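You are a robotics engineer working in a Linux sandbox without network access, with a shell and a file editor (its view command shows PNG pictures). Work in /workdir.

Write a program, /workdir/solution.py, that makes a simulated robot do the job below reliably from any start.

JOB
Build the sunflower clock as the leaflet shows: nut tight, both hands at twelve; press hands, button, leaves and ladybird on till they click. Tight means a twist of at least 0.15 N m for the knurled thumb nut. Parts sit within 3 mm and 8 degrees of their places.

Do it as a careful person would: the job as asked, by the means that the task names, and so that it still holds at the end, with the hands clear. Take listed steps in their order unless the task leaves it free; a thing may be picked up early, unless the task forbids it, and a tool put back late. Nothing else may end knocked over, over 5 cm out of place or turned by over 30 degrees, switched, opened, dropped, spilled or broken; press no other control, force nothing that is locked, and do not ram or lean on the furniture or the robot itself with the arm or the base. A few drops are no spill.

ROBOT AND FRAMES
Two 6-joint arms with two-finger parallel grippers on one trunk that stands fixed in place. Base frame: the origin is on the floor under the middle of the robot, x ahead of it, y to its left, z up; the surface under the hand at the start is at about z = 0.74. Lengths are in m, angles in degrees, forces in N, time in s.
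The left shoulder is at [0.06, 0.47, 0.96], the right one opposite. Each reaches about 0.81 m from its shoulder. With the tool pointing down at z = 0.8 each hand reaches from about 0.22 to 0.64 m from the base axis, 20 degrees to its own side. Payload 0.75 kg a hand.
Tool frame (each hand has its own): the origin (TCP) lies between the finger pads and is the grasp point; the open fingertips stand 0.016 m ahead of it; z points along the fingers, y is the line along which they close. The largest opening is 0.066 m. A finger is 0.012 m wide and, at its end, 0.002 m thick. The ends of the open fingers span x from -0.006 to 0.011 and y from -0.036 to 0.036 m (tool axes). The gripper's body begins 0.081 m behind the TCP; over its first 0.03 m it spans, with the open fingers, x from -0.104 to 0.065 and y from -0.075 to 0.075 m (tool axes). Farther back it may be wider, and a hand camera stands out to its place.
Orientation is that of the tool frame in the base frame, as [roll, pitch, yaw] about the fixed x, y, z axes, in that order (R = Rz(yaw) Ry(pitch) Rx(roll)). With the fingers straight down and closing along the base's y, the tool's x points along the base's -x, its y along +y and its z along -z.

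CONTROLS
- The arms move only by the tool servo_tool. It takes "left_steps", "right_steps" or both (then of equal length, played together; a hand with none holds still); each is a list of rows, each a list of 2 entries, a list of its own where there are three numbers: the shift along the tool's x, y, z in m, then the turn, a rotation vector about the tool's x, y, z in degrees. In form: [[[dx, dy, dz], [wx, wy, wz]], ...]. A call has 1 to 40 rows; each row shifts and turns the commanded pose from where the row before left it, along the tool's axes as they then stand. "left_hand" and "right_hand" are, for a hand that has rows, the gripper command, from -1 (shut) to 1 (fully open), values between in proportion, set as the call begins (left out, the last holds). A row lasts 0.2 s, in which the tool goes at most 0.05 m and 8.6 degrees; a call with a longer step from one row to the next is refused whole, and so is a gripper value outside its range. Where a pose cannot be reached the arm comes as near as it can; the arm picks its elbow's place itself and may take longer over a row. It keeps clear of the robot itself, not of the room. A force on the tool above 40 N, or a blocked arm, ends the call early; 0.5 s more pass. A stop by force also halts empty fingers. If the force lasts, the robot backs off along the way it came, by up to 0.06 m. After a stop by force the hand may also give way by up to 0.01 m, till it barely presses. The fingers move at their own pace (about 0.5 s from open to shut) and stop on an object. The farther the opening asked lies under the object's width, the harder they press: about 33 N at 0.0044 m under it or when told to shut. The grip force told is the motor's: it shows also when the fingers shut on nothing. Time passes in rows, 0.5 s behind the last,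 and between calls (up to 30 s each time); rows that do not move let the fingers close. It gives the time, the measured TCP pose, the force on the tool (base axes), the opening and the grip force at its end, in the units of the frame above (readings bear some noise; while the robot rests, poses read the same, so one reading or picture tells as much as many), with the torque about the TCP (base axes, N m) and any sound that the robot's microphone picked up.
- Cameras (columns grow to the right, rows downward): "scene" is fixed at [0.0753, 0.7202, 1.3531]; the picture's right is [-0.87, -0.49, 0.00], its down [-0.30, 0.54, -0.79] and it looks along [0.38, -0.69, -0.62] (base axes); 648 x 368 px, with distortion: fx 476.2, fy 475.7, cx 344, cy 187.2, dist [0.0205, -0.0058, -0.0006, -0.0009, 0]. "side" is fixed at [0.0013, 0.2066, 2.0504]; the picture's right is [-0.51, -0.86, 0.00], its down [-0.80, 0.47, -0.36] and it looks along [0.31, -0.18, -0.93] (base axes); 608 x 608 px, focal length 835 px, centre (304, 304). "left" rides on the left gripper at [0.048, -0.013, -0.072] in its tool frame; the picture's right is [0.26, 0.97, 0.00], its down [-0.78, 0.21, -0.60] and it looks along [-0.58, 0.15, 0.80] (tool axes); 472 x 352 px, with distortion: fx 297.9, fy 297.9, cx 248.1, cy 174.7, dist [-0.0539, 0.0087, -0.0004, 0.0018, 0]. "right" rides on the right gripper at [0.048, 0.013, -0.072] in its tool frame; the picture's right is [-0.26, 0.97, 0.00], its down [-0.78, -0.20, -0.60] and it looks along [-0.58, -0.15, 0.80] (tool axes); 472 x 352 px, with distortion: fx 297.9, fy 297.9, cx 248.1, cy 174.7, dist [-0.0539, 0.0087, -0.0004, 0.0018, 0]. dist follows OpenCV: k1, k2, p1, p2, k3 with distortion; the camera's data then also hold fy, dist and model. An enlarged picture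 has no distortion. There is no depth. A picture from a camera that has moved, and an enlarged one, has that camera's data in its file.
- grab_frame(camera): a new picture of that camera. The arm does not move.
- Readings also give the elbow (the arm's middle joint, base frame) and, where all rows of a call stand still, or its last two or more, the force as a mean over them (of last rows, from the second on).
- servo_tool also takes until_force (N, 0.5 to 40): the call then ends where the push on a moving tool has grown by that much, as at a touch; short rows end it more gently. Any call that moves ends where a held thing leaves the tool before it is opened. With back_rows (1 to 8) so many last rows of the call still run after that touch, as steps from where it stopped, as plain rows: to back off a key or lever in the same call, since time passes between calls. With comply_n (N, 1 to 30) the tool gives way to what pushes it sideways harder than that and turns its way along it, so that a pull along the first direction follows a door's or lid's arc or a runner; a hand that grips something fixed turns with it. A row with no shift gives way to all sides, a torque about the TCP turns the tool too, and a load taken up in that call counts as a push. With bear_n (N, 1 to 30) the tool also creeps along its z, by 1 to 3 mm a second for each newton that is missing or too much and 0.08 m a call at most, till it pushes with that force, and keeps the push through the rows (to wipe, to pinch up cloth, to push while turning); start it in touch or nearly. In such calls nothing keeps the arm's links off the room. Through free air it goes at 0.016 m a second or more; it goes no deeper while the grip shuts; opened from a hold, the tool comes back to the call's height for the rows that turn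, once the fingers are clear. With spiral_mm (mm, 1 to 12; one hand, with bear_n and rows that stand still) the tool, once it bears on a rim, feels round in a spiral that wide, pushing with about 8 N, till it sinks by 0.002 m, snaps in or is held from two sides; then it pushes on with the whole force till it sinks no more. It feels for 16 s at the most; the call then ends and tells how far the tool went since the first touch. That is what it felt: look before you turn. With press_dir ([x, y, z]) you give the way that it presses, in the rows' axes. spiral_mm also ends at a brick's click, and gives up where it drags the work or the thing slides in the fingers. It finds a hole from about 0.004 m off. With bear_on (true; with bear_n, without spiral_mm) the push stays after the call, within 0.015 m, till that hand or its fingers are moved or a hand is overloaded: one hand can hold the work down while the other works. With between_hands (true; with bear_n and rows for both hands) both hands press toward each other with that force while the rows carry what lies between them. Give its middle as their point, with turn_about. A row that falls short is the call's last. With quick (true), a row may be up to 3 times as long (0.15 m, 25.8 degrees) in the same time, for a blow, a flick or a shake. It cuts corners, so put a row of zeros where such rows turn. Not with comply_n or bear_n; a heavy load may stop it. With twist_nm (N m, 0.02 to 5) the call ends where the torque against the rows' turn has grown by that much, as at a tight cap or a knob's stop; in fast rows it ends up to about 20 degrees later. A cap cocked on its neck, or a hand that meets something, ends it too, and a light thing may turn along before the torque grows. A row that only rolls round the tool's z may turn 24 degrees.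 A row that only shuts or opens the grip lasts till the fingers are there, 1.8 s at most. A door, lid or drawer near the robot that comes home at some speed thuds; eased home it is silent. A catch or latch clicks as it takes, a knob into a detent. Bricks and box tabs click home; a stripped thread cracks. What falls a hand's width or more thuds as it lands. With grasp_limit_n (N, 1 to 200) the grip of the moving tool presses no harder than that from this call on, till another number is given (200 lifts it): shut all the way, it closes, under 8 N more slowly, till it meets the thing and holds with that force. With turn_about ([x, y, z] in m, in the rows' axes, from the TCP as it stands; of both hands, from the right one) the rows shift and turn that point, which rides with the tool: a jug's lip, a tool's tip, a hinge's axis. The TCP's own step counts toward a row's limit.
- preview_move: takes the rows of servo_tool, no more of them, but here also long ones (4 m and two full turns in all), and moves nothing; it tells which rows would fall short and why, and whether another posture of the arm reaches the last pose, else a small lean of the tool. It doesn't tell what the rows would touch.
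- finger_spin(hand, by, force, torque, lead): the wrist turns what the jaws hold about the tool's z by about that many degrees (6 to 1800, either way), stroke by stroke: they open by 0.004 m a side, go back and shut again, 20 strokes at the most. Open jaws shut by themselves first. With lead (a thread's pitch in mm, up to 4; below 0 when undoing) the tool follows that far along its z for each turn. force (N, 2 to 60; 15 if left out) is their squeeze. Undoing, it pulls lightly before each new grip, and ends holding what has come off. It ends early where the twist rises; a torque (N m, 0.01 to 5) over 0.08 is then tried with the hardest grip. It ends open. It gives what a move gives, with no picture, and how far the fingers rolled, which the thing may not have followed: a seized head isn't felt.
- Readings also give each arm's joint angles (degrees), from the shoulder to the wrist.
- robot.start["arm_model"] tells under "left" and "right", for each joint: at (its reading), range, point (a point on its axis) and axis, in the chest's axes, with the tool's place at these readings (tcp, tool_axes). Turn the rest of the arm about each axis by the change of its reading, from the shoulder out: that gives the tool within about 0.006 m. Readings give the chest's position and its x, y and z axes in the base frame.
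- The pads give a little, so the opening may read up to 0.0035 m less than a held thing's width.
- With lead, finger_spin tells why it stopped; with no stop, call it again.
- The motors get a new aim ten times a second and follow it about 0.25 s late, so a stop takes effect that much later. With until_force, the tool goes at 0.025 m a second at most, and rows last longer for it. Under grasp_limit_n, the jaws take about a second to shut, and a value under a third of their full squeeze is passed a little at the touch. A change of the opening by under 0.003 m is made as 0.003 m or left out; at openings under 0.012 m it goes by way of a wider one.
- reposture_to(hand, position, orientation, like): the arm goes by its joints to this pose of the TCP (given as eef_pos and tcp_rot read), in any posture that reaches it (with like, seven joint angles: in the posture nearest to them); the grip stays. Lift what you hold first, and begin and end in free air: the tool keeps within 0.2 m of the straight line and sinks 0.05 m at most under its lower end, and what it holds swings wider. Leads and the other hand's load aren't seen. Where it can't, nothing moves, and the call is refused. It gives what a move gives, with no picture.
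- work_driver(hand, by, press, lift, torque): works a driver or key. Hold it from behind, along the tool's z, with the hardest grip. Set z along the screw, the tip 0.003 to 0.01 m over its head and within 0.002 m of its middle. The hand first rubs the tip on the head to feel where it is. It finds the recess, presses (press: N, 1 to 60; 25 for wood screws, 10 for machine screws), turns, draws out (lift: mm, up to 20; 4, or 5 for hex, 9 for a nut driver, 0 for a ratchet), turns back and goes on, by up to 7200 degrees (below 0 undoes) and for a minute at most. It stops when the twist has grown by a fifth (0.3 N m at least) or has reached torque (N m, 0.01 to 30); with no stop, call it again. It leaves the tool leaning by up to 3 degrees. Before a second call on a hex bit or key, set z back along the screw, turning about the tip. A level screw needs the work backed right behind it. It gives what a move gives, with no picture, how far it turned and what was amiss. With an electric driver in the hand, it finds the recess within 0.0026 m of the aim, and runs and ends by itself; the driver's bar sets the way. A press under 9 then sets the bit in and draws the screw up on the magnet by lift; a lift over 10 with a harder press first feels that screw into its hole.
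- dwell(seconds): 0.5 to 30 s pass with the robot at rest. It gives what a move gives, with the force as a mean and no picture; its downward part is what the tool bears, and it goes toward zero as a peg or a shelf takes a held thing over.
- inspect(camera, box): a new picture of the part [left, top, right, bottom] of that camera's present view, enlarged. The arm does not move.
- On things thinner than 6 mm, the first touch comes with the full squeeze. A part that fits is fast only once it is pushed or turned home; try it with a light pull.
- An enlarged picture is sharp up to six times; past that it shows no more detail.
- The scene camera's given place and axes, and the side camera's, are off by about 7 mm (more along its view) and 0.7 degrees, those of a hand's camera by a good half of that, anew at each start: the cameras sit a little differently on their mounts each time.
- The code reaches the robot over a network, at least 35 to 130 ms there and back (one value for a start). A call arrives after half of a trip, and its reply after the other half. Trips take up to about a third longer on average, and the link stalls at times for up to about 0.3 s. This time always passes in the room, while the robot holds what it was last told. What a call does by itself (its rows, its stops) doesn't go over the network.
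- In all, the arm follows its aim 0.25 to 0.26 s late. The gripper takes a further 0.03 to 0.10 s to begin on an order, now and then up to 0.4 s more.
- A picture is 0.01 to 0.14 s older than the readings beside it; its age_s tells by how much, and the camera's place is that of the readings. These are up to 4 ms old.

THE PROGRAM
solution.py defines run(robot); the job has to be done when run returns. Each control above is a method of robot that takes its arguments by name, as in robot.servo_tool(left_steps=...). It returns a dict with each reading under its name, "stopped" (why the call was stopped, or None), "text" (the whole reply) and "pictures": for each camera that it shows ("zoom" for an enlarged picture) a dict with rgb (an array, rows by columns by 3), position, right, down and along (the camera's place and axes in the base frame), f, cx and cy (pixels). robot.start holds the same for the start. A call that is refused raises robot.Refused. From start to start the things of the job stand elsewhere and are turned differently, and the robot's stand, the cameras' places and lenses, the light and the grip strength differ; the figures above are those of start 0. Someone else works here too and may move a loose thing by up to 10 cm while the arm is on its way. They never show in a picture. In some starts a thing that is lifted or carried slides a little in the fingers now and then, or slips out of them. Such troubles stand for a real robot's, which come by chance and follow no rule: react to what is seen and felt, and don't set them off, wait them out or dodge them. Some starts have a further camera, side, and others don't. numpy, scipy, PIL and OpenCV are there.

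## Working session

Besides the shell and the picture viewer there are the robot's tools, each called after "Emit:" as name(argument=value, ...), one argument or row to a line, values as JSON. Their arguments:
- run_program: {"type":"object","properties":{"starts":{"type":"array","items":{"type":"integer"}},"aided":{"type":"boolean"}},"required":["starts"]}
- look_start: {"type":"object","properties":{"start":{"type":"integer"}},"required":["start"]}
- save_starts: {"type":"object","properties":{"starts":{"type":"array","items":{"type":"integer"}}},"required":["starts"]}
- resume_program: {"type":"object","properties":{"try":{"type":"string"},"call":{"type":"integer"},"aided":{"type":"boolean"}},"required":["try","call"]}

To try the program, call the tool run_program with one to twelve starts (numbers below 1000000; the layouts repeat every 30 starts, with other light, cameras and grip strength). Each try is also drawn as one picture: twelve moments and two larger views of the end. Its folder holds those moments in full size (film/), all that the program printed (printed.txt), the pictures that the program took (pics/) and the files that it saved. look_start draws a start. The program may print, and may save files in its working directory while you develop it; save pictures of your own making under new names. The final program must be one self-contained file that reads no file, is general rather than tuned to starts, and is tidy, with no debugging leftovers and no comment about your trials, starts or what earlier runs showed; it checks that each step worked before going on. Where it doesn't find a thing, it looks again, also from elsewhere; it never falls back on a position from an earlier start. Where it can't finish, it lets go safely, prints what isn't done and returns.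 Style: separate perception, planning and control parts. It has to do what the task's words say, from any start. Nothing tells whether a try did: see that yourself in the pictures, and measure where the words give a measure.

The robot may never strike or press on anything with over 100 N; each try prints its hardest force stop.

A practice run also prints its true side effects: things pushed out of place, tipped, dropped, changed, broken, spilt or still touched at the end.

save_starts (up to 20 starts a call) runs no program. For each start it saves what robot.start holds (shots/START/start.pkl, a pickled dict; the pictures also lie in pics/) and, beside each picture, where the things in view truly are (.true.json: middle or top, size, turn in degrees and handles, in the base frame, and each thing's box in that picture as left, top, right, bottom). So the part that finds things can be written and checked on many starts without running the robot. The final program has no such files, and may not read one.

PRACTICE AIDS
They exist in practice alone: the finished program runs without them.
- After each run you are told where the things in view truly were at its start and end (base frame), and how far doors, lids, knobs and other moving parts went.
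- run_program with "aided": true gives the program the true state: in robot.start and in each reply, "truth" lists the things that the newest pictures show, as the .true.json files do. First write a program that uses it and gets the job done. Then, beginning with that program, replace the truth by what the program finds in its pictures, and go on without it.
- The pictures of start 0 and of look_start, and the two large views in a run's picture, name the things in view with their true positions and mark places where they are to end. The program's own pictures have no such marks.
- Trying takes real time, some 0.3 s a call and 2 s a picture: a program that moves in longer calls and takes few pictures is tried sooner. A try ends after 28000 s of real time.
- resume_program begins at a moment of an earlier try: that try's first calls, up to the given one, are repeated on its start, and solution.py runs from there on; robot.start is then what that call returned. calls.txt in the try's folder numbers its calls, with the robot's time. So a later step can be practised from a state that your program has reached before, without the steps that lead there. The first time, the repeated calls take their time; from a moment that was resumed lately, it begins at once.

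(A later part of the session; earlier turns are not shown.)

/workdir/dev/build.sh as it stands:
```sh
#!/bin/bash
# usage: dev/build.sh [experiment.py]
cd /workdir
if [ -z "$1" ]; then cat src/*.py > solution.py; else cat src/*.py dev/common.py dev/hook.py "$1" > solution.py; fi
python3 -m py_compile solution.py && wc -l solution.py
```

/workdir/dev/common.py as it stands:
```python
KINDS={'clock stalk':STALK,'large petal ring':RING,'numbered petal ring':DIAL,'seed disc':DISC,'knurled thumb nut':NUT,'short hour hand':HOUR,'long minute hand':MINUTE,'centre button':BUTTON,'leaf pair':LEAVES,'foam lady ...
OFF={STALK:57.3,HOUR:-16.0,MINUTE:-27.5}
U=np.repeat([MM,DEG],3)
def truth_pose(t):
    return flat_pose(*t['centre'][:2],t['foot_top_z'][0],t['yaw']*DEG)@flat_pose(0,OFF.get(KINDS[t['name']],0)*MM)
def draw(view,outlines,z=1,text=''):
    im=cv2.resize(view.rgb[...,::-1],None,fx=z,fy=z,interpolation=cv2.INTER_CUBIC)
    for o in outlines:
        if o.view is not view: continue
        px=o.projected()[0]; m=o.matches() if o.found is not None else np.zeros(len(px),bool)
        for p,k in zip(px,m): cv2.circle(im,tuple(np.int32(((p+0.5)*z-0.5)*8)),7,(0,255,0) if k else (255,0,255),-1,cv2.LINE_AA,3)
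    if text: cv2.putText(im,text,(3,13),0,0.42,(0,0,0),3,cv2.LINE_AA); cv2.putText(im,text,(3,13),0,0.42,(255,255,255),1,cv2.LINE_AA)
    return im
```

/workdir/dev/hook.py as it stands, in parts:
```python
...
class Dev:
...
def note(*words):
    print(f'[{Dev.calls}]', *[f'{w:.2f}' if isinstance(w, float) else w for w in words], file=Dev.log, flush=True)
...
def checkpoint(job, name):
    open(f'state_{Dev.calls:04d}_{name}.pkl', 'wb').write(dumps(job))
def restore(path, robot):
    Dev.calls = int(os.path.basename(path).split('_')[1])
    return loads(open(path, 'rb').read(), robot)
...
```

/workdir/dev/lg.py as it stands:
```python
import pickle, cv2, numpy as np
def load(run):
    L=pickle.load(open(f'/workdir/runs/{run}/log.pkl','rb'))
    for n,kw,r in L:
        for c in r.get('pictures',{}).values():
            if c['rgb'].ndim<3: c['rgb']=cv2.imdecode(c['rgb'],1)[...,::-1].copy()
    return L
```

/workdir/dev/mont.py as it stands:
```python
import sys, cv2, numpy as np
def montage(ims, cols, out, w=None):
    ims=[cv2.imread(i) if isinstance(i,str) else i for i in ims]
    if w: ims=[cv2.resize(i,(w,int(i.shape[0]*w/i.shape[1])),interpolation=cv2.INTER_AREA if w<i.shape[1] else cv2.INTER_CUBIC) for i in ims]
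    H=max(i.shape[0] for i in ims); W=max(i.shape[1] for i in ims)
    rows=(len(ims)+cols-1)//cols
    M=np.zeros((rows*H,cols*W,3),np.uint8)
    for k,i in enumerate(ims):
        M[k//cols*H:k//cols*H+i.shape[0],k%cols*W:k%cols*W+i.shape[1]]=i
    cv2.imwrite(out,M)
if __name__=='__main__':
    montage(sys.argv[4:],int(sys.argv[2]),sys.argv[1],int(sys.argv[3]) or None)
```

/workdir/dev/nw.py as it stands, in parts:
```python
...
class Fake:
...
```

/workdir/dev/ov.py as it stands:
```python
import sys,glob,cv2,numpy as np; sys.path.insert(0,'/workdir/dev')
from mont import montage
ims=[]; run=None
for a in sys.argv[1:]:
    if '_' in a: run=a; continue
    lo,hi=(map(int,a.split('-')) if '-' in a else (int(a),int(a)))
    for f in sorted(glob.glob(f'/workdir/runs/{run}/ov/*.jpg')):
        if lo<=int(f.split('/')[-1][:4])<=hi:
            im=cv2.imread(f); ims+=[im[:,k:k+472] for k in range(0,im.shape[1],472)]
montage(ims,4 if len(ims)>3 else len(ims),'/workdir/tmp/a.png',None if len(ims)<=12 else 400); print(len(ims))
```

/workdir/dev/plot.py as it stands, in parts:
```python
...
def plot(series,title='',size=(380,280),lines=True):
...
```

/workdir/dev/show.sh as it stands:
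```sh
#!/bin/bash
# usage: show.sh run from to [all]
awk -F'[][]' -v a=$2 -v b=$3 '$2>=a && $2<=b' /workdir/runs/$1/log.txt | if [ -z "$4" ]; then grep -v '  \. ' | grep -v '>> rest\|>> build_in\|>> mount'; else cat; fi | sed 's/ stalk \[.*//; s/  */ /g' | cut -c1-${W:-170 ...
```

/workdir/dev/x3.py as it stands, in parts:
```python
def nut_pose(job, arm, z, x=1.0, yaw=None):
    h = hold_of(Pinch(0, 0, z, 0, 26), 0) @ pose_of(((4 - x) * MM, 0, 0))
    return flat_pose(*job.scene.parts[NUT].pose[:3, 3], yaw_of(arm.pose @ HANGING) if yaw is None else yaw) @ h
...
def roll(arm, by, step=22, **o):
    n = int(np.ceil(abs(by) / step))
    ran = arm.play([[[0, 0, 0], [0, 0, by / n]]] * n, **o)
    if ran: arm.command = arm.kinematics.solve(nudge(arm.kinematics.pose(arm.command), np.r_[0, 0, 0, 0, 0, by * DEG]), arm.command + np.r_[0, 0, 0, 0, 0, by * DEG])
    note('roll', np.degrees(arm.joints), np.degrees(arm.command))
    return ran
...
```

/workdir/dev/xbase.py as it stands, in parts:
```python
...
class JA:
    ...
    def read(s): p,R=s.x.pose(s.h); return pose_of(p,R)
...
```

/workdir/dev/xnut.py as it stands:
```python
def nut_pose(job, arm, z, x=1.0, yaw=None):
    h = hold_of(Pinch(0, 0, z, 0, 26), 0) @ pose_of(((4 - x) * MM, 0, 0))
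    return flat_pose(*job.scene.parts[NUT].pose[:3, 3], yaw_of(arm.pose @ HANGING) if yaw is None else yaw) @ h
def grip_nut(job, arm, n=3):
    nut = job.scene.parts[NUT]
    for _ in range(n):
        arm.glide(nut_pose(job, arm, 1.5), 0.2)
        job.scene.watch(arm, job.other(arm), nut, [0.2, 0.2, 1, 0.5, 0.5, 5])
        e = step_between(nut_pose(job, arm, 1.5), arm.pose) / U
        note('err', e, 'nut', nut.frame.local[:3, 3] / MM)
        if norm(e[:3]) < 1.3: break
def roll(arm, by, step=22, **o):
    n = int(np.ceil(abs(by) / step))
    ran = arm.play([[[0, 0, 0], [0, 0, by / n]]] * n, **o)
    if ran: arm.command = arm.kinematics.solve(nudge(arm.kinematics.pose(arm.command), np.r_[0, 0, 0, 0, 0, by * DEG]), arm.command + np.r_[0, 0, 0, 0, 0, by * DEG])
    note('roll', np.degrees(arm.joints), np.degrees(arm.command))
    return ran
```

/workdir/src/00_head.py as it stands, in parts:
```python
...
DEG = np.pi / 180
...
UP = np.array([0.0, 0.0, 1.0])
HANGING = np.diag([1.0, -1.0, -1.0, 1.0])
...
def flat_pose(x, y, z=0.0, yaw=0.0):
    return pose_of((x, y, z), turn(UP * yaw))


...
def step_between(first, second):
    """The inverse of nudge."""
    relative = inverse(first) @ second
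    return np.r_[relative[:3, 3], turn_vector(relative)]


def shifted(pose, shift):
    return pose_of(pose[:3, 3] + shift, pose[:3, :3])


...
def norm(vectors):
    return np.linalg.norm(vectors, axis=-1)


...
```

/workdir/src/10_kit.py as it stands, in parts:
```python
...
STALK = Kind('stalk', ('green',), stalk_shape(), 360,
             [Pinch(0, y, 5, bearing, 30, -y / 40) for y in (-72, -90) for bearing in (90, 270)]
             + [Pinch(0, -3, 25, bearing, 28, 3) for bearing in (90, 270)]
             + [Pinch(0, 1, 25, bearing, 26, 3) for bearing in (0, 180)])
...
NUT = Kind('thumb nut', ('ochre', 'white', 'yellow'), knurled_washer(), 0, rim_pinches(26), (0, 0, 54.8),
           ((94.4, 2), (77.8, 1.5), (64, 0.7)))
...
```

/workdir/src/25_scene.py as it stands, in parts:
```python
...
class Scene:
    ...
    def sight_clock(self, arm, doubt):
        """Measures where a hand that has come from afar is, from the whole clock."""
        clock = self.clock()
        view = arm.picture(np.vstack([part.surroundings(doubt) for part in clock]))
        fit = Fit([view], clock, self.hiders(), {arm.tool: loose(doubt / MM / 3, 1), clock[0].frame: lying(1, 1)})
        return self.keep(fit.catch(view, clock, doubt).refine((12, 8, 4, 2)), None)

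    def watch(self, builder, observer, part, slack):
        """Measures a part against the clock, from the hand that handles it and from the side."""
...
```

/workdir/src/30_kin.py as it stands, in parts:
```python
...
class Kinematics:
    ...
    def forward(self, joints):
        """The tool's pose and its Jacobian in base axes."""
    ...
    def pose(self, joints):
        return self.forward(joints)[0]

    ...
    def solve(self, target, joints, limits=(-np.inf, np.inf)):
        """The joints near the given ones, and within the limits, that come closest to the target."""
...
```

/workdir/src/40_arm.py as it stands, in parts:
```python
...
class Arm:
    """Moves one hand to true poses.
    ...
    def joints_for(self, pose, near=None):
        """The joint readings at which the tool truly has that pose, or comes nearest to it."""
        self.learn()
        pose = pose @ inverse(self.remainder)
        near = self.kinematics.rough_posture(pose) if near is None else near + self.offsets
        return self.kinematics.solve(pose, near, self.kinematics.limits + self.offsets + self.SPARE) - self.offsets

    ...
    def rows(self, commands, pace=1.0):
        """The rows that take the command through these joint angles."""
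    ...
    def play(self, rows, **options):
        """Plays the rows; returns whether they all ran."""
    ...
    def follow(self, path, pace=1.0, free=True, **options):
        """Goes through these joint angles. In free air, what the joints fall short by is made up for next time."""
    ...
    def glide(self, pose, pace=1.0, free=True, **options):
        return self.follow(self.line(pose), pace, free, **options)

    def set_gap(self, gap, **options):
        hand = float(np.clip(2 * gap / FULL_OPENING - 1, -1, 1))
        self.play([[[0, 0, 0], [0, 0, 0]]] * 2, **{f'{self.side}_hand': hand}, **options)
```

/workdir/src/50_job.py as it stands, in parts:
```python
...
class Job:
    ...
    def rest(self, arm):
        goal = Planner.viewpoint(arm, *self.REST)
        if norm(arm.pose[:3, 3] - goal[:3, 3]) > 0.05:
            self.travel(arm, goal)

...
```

View /workdir/tmp/a.png

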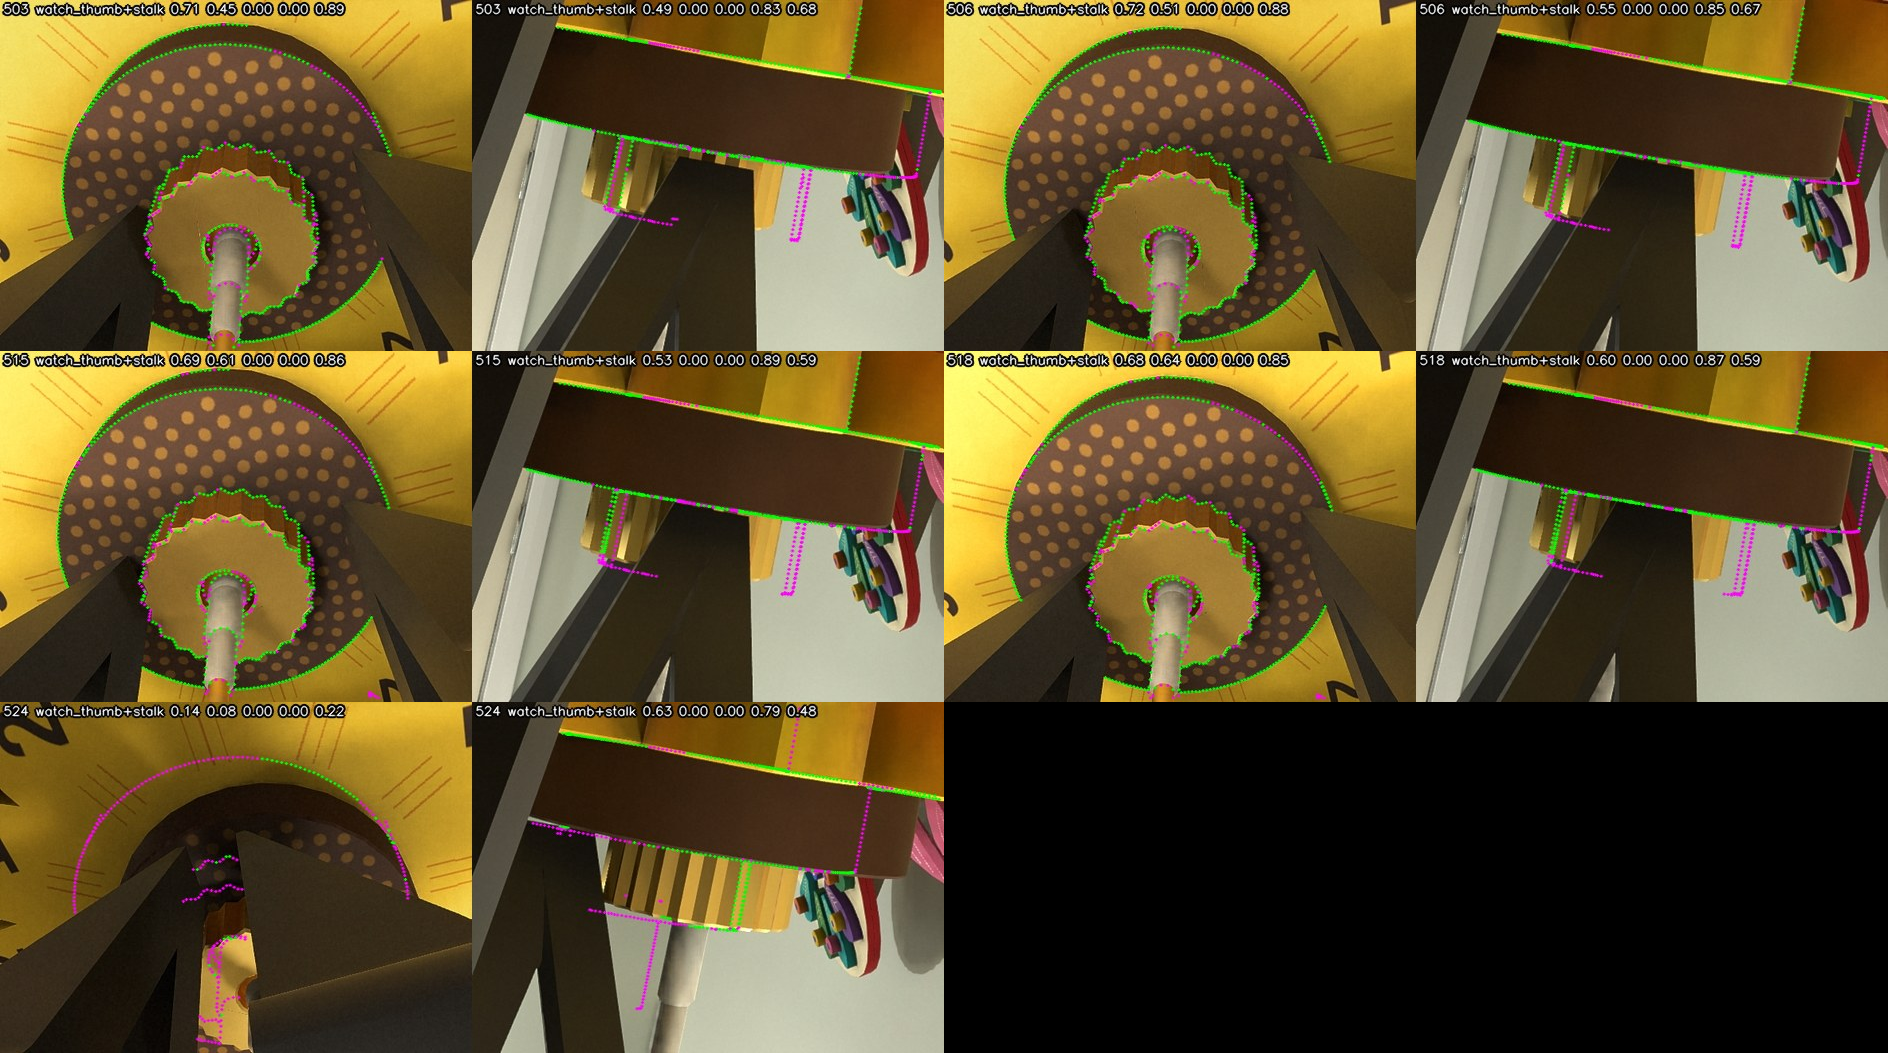

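```bash
cd /workdir; cat > dev/x4.py <<'E'
def experiment(robot):
    job = Job(robot); arm = job.arms[1]; kin = arm.kinematics; rng = np.random.default_rng(1)
    goal = flat_pose(0.30, 0, 0.85, -90 * DEG) @ HANGING
    arm.follow([arm.joints_for(goal)])
    base = arm.command.copy(); out = []
    def rec(tag):
        r = arm.reply; out.append(dict(tag=tag, c=arm.command.copy(), q=arm.joints.copy(), F=r['right_contact_force'], M=r['right_moment'], j=r['right_joint angles'], pos=r['right_eef_pos'], t=r['clock']))
    rec('first')
    p = kin.pose(base)
    r = robot.reposture_to(hand='right', position=p[:3, 3].tolist(), orientation=Rotation.from_matrix(p[:3, :3]).as_euler('xyz', degrees=True).tolist()); arm.note(r); rec('repost')
    print(r['text'][-200:], np.degrees(out[0]['q'] - base), np.degrees(out[1]['q'] - base))
    for k in range(90):   # wrist joints only
        c = base.copy(); c[[3, 4]] += rng.uniform(-1, 1, 2) * DEG
        arm.play(arm.rows([c])); rec('wrist')
    for k in range(40):   # shoulder only
        c = base.copy(); c[1] += rng.uniform(-1.6, 1.6) * DEG
        arm.play(arm.rows([c])); rec('shoulder')
    for k in range(90):   # base and elbow
        c = base.copy(); c[[0, 2]] += rng.uniform(-1, 1, 2) * [0.5, 0.9] * DEG
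        arm.play(arm.rows([c])); rec('big')
    pickle.dump(out, open('id.pkl', 'wb'))
E
dev/build.sh dev/x4.py; cat dev/plot.py
```

```text
1782 solution.py
import numpy as np, cv2
PAL=[(0,0,200),(0,150,0),(200,0,0),(0,150,200),(160,0,160),(150,150,0),(0,0,0)]
def plot(series,title='',size=(380,280),lines=True):
    im=np.full((size[1],size[0],3),255,np.uint8); P=np.vstack([np.c_[x,y] for x,y in series]); lo,hi=P.min(0),P.max(0); hi=np.where(hi>lo,hi,lo+1)
    f=lambda x,y: np.int32(np.c_[40+(np.array(x)-lo[0])/(hi[0]-lo[0])*(size[0]-50),size[1]-20-(np.array(y)-lo[1])/(hi[1]-lo[1])*(size[1]-40)])
    if lo[1]<0<hi[1]: cv2.polylines(im,[f([lo[0],hi[0]],[0,0])],False,(200,200,200))
    if lo[0]<0<hi[0]: cv2.polylines(im,[f([0,0],[lo[1],hi[1]])],False,(200,200,200))
    for (x,y),c in zip(series,PAL*9):
        p=f(x,y)
        if lines: cv2.polylines(im,[p],False,c,1,cv2.LINE_AA)
        for q in p: cv2.circle(im,tuple(q),2,c,-1)
    t=lambda s,p: cv2.putText(im,s,p,0,0.38,(0,0,0),1,cv2.LINE_AA)
    t(title,(60,12)); t(f'{hi[1]:.2f}',(0,24)); t(f'{lo[1]:.2f}',(0,size[1]-20)); t(f'{lo[0]:.2f}',(36,size[1]-4)); t(f'{hi[0]:.2f}',(size[0]-44,size[1]-4))
    return im
```

Emit:
run_program(
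  starts=[0],
  aided=true,
)

```text
start 0: the program ran to its end; ended at 190 s after 222 calls; force stops 0; side effects: none; picture: runs/020_start0/film.png
truly, at the start (base frame, m): clock stalk middle [0.336, 0.065, 0.787], turned -93.0 degrees; large petal ring middle [0.523, 0.279, 0.745], turned -100.0 degrees; numbered petal ring middle [0.485, -0.177, 0.745], turned 172.0 degrees; seed disc middle [0.336, 0.168, 0.746], turned -102.0 degrees; knurled thumb nut middle [0.376, -0.042, 0.745], turned 170.0 degrees; short hour hand middle [0.286, -0.139, 0.745], turned 30.0 degrees; long minute hand middle [0.371, -0.207, 0.745], turned -9.0 degrees; centre button middle [0.248, -0.061, 0.747], turned 34.0 degrees; leaf pair middle [0.318, 0.29, 0.746], turned -66.0 degrees; foam ladybird middle [0.263, 0.183, 0.749], turned -142.0 degrees; spire middle [0.282, 0.435, 0.758], turned -90.0 degrees
truly, at the end (base frame, m): clock stalk middle [0.336, 0.065, 0.787], turned -93.0 degrees; large petal ring middle [0.523, 0.279, 0.745], turned -100.0 degrees; numbered petal ring middle [0.485, -0.177, 0.745], turned 172.0 degrees; seed disc middle [0.336, 0.168, 0.746], turned -102.0 degrees; knurled thumb nut middle [0.376, -0.042, 0.745], turned 170.0 degrees; short hour hand middle [0.286, -0.139, 0.745], turned 30.0 degrees; long minute hand middle [0.371, -0.207, 0.745], turned -9.0 degrees; centre button middle [0.248, -0.061, 0.747], turned 34.0 degrees; leaf pair middle [0.318, 0.29, 0.746], turned -66.0 degrees; foam ladybird middle [0.263, 0.183, 0.749], turned -142.0 degrees; spire middle [0.282, 0.435, 0.758], turned -90.0 degrees; leaflet middle [0.747, -0.008, 0.873], turned -90.0 degrees
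ht_joint angles: [63.2, 42.4, 0.0, 66.9, -0.4, 71.4, -27.3]
right_elbow: [0.1711, -0.25, 1.1411]
chest position: [-0.0001, -0.0, 0.9599]
chest axes: [[1.0, 0.0, 0.0], [0.0, 1.0, 0.0], [0.0, 0.0, 1.0]] [ 0.2  -0.08 -0.06 -0.26  0.7   0.44] [ 0.15  0.28  0.16 -0.31 -0.01  0.01]
calls 222 real 81 cpu 1
```

```bash
cd /workdir; cat > tmp/id1.py <<'E'
exec(open('/workdir/dev/nw.py').read())
from plot import plot
D=pickle.load(open('/workdir/runs/020_start0/id.pkl','rb'))
c=np.degrees([d['c'] for d in D]); q=np.degrees([d['q'] for d in D]); tag=np.array([d['tag'] for d in D]); J=np.array([d['j'] for d in D])[:,[0,1,3,4,5,6]]
ims=[]
for j,t in ((3,'wrist'),(4,'wrist'),(1,'shoulder'),(0,'big'),(2,'big')):
    k=np.flatnonzero(tag==t)
    ims.append(plot([(c[k,j]-q[k-1,j], q[k,j]-q[k-1,j])],f'joint {j}: moved vs (command - q before)',(400,330),lines=False))
    ims.append(plot([(c[k,j]-q[k-1,j], c[k,j]-q[k,j])],f'joint {j}: c-q after vs before',(400,330),lines=False))
k=np.arange(2,len(D))
ims.append(plot([(k,q[k,j]-c[1,j]) for j in (0,1,2)],'q0 q1 q2 (r g b)',(400,330)))
ims.append(plot([(k,q[k,j]-c[1,j]) for j in (3,4,5)],'q3 q4 q5',(400,330)))
montage(ims,4,'/workdir/tmp/a.png',None)
print(np.std(np.diff(q[2:90],axis=0),axis=0), np.std(np.diff(q[93:131],axis=0),axis=0),np.std(np.diff(q[134:],axis=0),axis=0))
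print(np.std(np.diff(J[2:90],axis=0),axis=0), np.std(np.diff(J[93:131],axis=0),axis=0),np.std(np.diff(J[134:],axis=0),axis=0))
E
python3 tmp/id1.py
```

```text
[0.02 0.05 0.1  0.46 0.5  0.06] [0.02 0.35 0.12 0.07 0.2  0.08] [0.29 0.04 0.44 0.06 0.19 0.09]
[0.01 0.03 0.05 0.47 0.5  0.06] [0.   0.34 0.13 0.07 0.21 0.09] [0.3  0.02 0.44 0.05 0.2  0.08]
```

View /workdir/tmp/a.png

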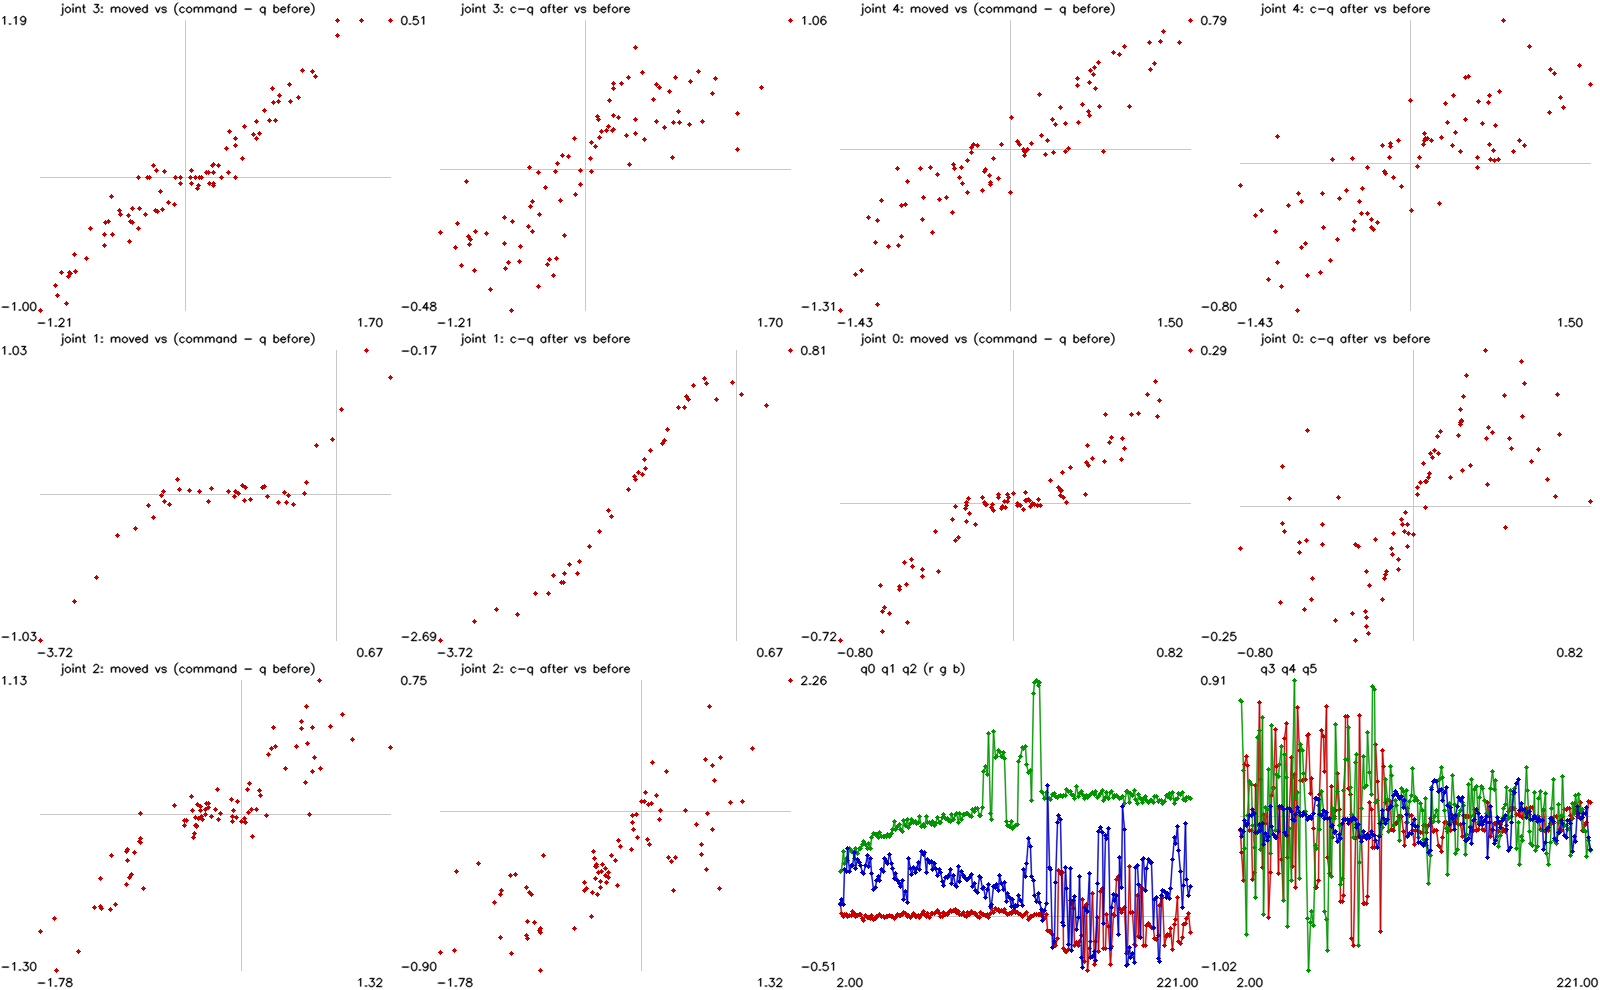

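```bash
cd /workdir; cat > tmp/id2.py <<'E'
exec(open('/workdir/dev/nw.py').read())
from plot import plot
D=pickle.load(open('/workdir/runs/020_start0/id.pkl','rb')); kin=Arm(Fake(0),'right').kinematics
c=np.degrees([d['c'] for d in D]); q=np.degrees([d['q'] for d in D]); tag=np.array([d['tag'] for d in D])
tau=np.array([kin.forward(d['q'])[1].T@np.r_[d['F'],d['M']] for d in D])
ims=[]; k=np.arange(2,len(D))
for j in range(6):
    ims.append(plot([((c-q)[tag==t,j],tau[tag==t,j]) for t in ('wrist','shoulder','big')],f'joint {j}: tau vs c-q',(400,300),lines=False))
kk=np.arange(2,92)
for j in (0,1,2,5): ims.append(plot([(kk,tau[kk,j])],f'tau {j} wrist phase',(400,300)))
montage(ims,4,'/workdir/tmp/a.png',None)
print(np.corrcoef(np.c_[tau[kk][:,[0,1,2,5]],(c-q)[kk][:,[2,3,4]]].T))
E
python3 tmp/id2.py
```

```text
[[ 1.    0.09  0.14 -0.1  -0.1  -0.04  0.06]
 [ 0.09  1.    0.88  0.05 -0.05  0.   -0.31]
 [ 0.14  0.88  1.    0.11 -0.    0.   -0.46]
 [-0.1   0.05  0.11  1.   -0.01 -0.38 -0.02]
 [-0.1  -0.05 -0.   -0.01  1.    0.01 -0.23]
 [-0.04  0.    0.   -0.38  0.01  1.   -0.05]
 [ 0.06 -0.31 -0.46 -0.02 -0.23 -0.05  1.  ]]
```

View /workdir/tmp/a.png

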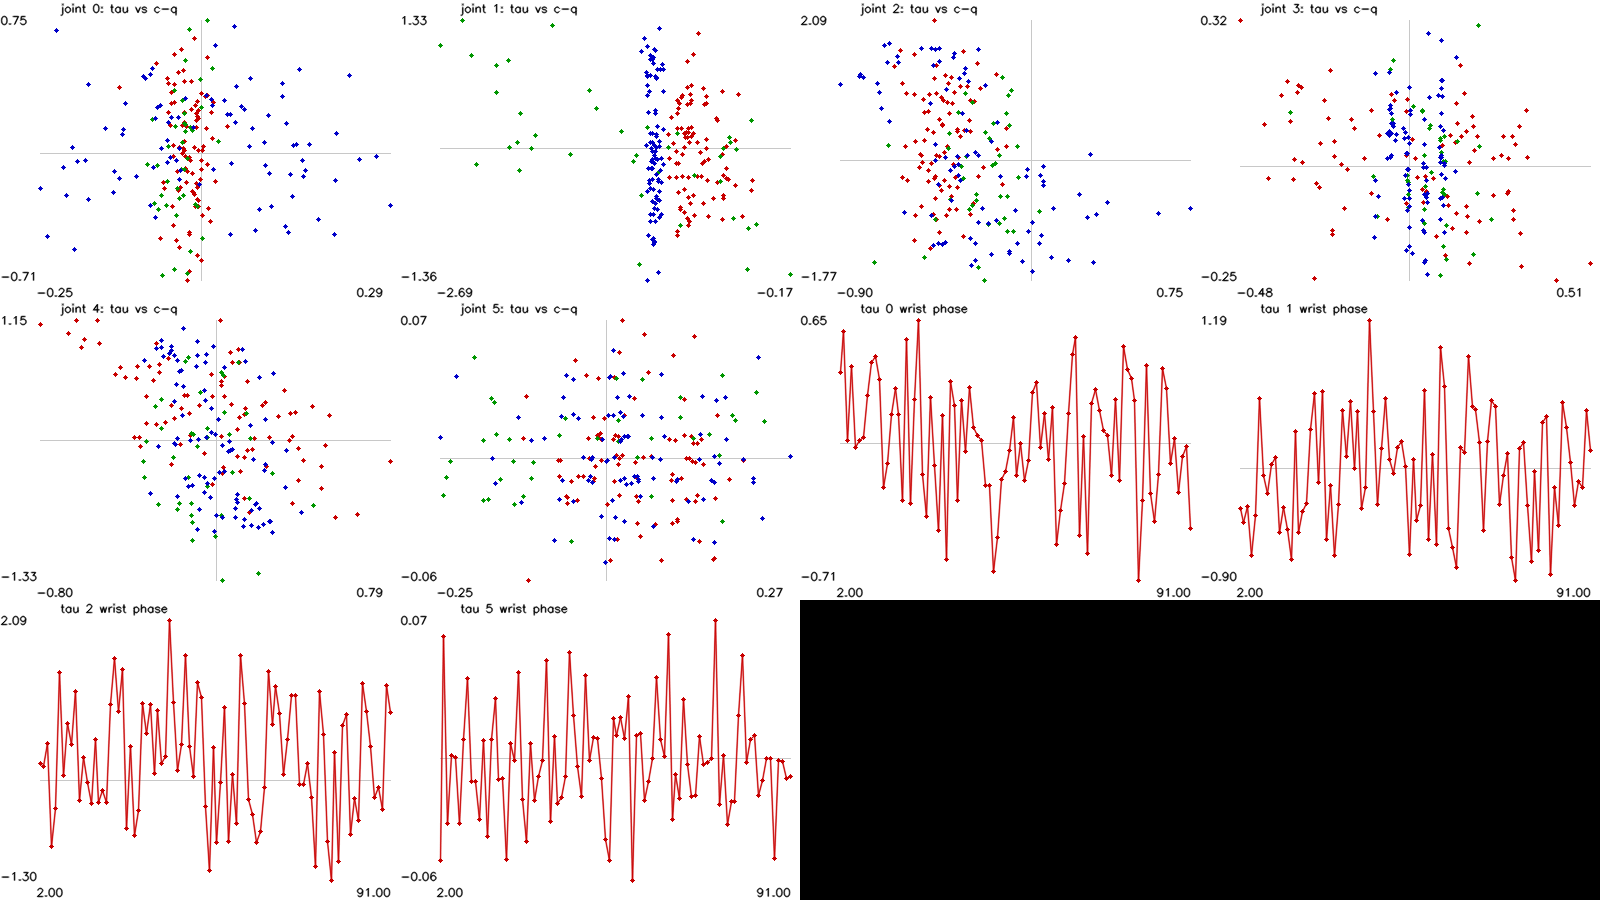

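```bash
cd /workdir; cat >> dev/xnut.py <<'E'
def sync(arm):
    p = arm.kinematics.pose(arm.joints)
    arm.note(arm.robot.reposture_to(hand=arm.side, position=p[:3, 3].tolist(), orientation=Rotation.from_matrix(p[:3, :3]).as_euler('xyz', degrees=True).tolist()))
    arm.command = arm.kinematics.solve(p, arm.joints); arm.lead = np.radians([0, -1.0, -0.2, 0, 0, 0]); note('sync', np.degrees(arm.joints - arm.command))
def from_truth(job, kinds):
    job.robot.grab_frame(camera='scene')
    for n, t in Dev.truth.items():
        if KINDS.get(n) in kinds: job.scene.parts[KINDS[n]].frame.local = truth_pose(t)
E
cat dev/xnut.py > dev/x3.py; cat >> dev/x3.py <<'E'
def experiment(robot):
    job = restore('/workdir/runs/019_start3/state_0524_tight.pkl', robot)
    left, right = job.arms; nut = job.scene.parts[NUT]; stalk = job.stalk
    right.set_gap(0.05); right.glide(shifted(right.pose, 0.03 * UP)); sync(right); right.set_gap(0.04)
    nut.frame.local = flat_pose(0, 0, 0.056)
    from_truth(job, [STALK]); job.scene.sight_clock(right, 0.012); job.scene.sight_clock(left, 0.012)
    for z in (15, 6, 3.5, 3.5, 3.5, 3.5):
        right.glide(nut_pose(job, right, z), 0.2); job.scene.watch(right, left, nut, [0.2, 0.2, 0.3, 0.5, 0.5, 5])
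        e = step_between(nut_pose(job, right, z), right.pose) / U; note('err', e)
        if z < 4 and norm(e[:3]) < 1.3: break
    right.set_gap(0, grasp_limit_n=200)
    for k in range(12):
        roll(right, 4, 2, twist_nm=1.0); job.robot.grab_frame(camera='left'); note(Dev.truth['knurled thumb nut']['yaw'], Dev.truth['clock stalk']['yaw'])
    right.set_gap(0.04); right.glide(shifted(right.pose, 0.06 * UP))
    left.set_gap(0.05); left.glide(shifted(left.pose, 0.05 * UP)); sync(left)
    job.rest(left); from_truth(job, [STALK])
    checkpoint(job, 'nut')
E
dev/build.sh dev/x3.py
```

```text
1803 solution.py
```

Emit:
resume_program(
  try="019_start3",
  call=524,
  aided=true,
)

```text
start 3: the program ran to its end; ended at 543 s after 57 calls; force stops 0; side effects: none; picture: runs/021_start3/film.png
truly, at the start (base frame, m): clock stalk middle [0.373, 0.063, 0.787], turned -95.0 degrees; large petal ring middle [0.411, 0.26, 0.745], turned 81.0 degrees; numbered petal ring middle [0.491, -0.115, 0.745], turned 167.0 degrees; seed disc middle [0.554, 0.093, 0.746], turned 77.0 degrees; knurled thumb nut middle [0.347, -0.049, 0.745], turned -138.0 degrees; short hour hand middle [0.303, -0.127, 0.745], turned -10.0 degrees; long minute hand middle [0.291, -0.206, 0.745], turned 133.0 degrees; centre button middle [0.285, -0.028, 0.747], turned 41.0 degrees; leaf pair middle [0.238, 0.227, 0.746], turned -108.0 degrees; foam ladybird middle [0.302, 0.392, 0.749], turned 83.0 degrees; spire middle [0.282, 0.435, 0.758], turned -90.0 degrees
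truly, at the end (base frame, m): clock stalk middle [0.306, 0.058, 0.787], turned -169.0 degrees; large petal ring middle [0.316, 0.002, 0.767], turned -169.0 degrees; numbered petal ring middle [0.316, 0.002, 0.778], turned -170.0 degrees; seed disc middle [0.317, 0.002, 0.79], turned -54.0 degrees; knurled thumb nut middle [0.316, 0.001, 0.801], turned -75.0 degrees; short hour hand middle [0.303, -0.127, 0.745], turned -10.0 degrees; long minute hand middle [0.291, -0.206, 0.745], turned 133.0 degrees; centre button middle [0.263, -0.109, 0.747], turned 39.0 degrees; leaf pair middle [0.238, 0.227, 0.746], turned -108.0 degrees; foam ladybird middle [0.302, 0.392, 0.749], turned 83.0 degrees; spire middle [0.282, 0.435, 0.758], turned -90.0 degrees; pavilion roof middle [0.482, 0.495, 0.763], turned -86.0 degrees
calls 581 real 66 cpu 4
```

```bash
cd /workdir; W=200 dev/show.sh 021_start3 300 670 a | sed 's/F \[.*\] M/M/; s/roll \[.* \(\S*\) *\] \[.* \(\S*\) *\]/roll \1 \2/' | tail -70 | paste -sd' ' | sed 's/ \[\([0-9]*\)\] \. /\n\1 /g'
```

```text
[525] . servo_ r 2 {'right_hand': 0.52} t 502.30 M [-0.11, 0.12, 0.0] gap 50.20 
526 servo_ r 1 t 503.10 M [-0.04, -0.04, 0.03] gap 50.20 
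527 repost r 0 {'hand': 'right', 'position': [0.28640047954472014, -0.001799431361570264, 0.8178006698704171], 'orientation': [179.9008583328127, 1.2998541706063051, -174.29998079009857]} t 503.90 [527] sync [ 0.01 0.37 0.02 0.02 -0.02 0. ]
528 servo_ r 2 {'right_hand': 0.21} t 505.60 M [-0.01, 0.07, 0.02] gap 39.30 
532 servo_ r 5 t 508.10 M [0.05, -0.04, 0.0] gap 39.10  [534] err [ 5.26 -1.93 8.61 1.19 0.77 -0. ]
535 servo_ r 2 t 509.80 M [-0.09, 0.04, 0.02] gap 39.10  [537] err [-1.15 1.13 -0.64 -0.44 -0.11 0. ]
538 servo_ r 2 t 511.30 M [-0.01, 0.04, 0.01] gap 39.30  [540] err [-1.14 1.28 -3.56 -0.45 -0.13 -0. ]
541 servo_ r 1 t 512.70 M [-0.07, 0.07, -0.03] gap 39.10  [543] err [-1.08 1.5 -3.16 -0.49 -0.15 0. ]
544 servo_ r 1 t 514.00 M [0.18, -0.05, 0.0] gap 39.50  [546] err [ 2.08 0.66 -0.97 0.15 0.07 0. ]
547 servo_ r 1 t 515.40 M [-0.12, 0.05, -0.03] gap 39.30  [549] err [ 2.01 0.83 -0.66 0.13 0.07 -0. ]
550 servo_ r 2 {'right_hand': -1.0, 'grasp_limit_n': 200} t 517.20 M [0.08, 0.02, -0.01] gap 23.00 
551 servo_ r 2 {'twist_nm': 1.0} t 518.10 M [0.04, 0.09, 0.07] gap 22.60  [551] roll 60.67 61.37 [552] -116.00 -172.00
553 servo_ r 2 {'twist_nm': 1.0} t 519.20 M [-0.05, 0.07, 0.17] gap 22.40  [553] roll 64.38 65.37 [554] -117.00 -172.00
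555 servo_ r 2 {'twist_nm': 1.0} t 520.70 M [0.05, -0.11, -0.01] gap 0.00 STOP stopped in row 2 (right hand): the held thing left the tool; the commanded pose is now the measure [555] roll 69.26 69.26 [556] -70.00 -170.00
557 servo_ r 2 {'twist_nm': 1.0} t 521.70 M [-0.02, 0.08, -0.03] gap 0.00  [557] roll 73.16 73.26 [558] -70.00 -170.00
559 servo_ r 2 {'twist_nm': 1.0} t 522.90 M [0.03, 0.01, -0.03] gap 0.00  [559] roll 77.25 77.26 [560] -70.00 -170.00
561 servo_ r 2 {'twist_nm': 1.0} t 523.90 M [0.1, -0.05, 0.02] gap 0.00  [561] roll 80.93 81.26 [562] -70.00 -170.00
563 servo_ r 2 {'twist_nm': 1.0} t 524.90 M [-0.11, 0.04, 0.03] gap 0.00  [563] roll 84.97 85.26 [564] -70.00 -170.00
565 servo_ r 2 {'twist_nm': 1.0} t 526.00 M [0.08, -0.1, 0.02] gap 0.00  [565] roll  89.26 [566] -70.00 -170.00
567 servo_ r 2 {'twist_nm': 1.0} t 527.00 M [-0.06, 0.03, 0.02] gap 0.00  [567] roll 92.75 93.26 [568] -70.00 -170.00
569 servo_ r 2 {'twist_nm': 1.0} t 528.10 M [0.0, -0.01, 0.05] gap 0.00  [569] roll 96.94 97.26 [570] -70.00 -170.00
571 servo_ r 2 {'twist_nm': 1.0} t 529.10 M [0.0, -0.05, 0.03] gap 0.00  [571] roll 101.04 101.26 [572] -70.00 -170.00
573 servo_ r 2 {'twist_nm': 1.0} t 530.20 M [0.09, -0.05, -0.02] gap 0.00  [573] roll 105.44 105.26 [574] -70.00 -170.00
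575 servo_ r 2 {'right_hand': 0.21} t 531.50 M [-0.05, 0.03, -0.01] gap 39.90 
576 servo_ r 3 t 532.60 M [0.08, 0.03, 0.01] gap 40.10 
577 servo_ l 2 {'left_hand': 0.52} t 533.80 M [-0.12, 0.03, -0.01] gap 50.30 
578 servo_ l 4 t 535.20 M [-0.15, 0.05, -0.04] gap 50.30 
579 repost l 0 {'hand': 'left', 'position': [0.3001994124826375, 0.160499964767569, 0.8234989330625984], 'orientation': [-177.50072490814347, 42.20097991618524, 106.89991223053414]} t 536.00 F [-0 [579] sync [ 0.02 0.08 0.03 -0.67 -0.17 0.45] [579] >> rest left
580 servo_ l 31 t 542.90 M [-0.05, -0.13, -0.01] gap 50.30 
```

```bash
cd /workdir; python3 dev/ov.py 021_start3 529-531 546-549; ls runs/021_start3/pics | tail -40 | head -30 | paste -sd' '; python3 - <<'E'
import cv2,glob,sys; sys.path.insert(0,'/workdir/dev')
from mont import montage
f=sorted(glob.glob('/workdir/runs/021_start3/pics/*left.png'))
a=cv2.imread('/workdir/tmp/a.png')
montage([cv2.imread(x) for x in f[-12:-8]],4,'/workdir/tmp/b.png',None)
import numpy as np
b=cv2.imread('/workdir/tmp/b.png'); cv2.imwrite('/workdir/tmp/a.png',cv2.resize(np.vstack([a,b]),None,fx=.8,fy=.8))
E
```

```text
6
587_zoom.json 587_zoom.png 589_zoom.json 589_zoom.png 590_zoom.json 590_zoom.png 592_zoom.json 592_zoom.png 593_zoom.json 593_zoom.png 595_zoom.json 595_zoom.png 596_zoom.json 596_zoom.png 599_left.json 599_left.png 601_left.json 601_left.png 603_left.json 603_left.png 605_left.json 605_left.png 607_left.json 607_left.png 609_left.json 609_left.png 611_left.json 611_left.png 613_left.json 613_left.png
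```

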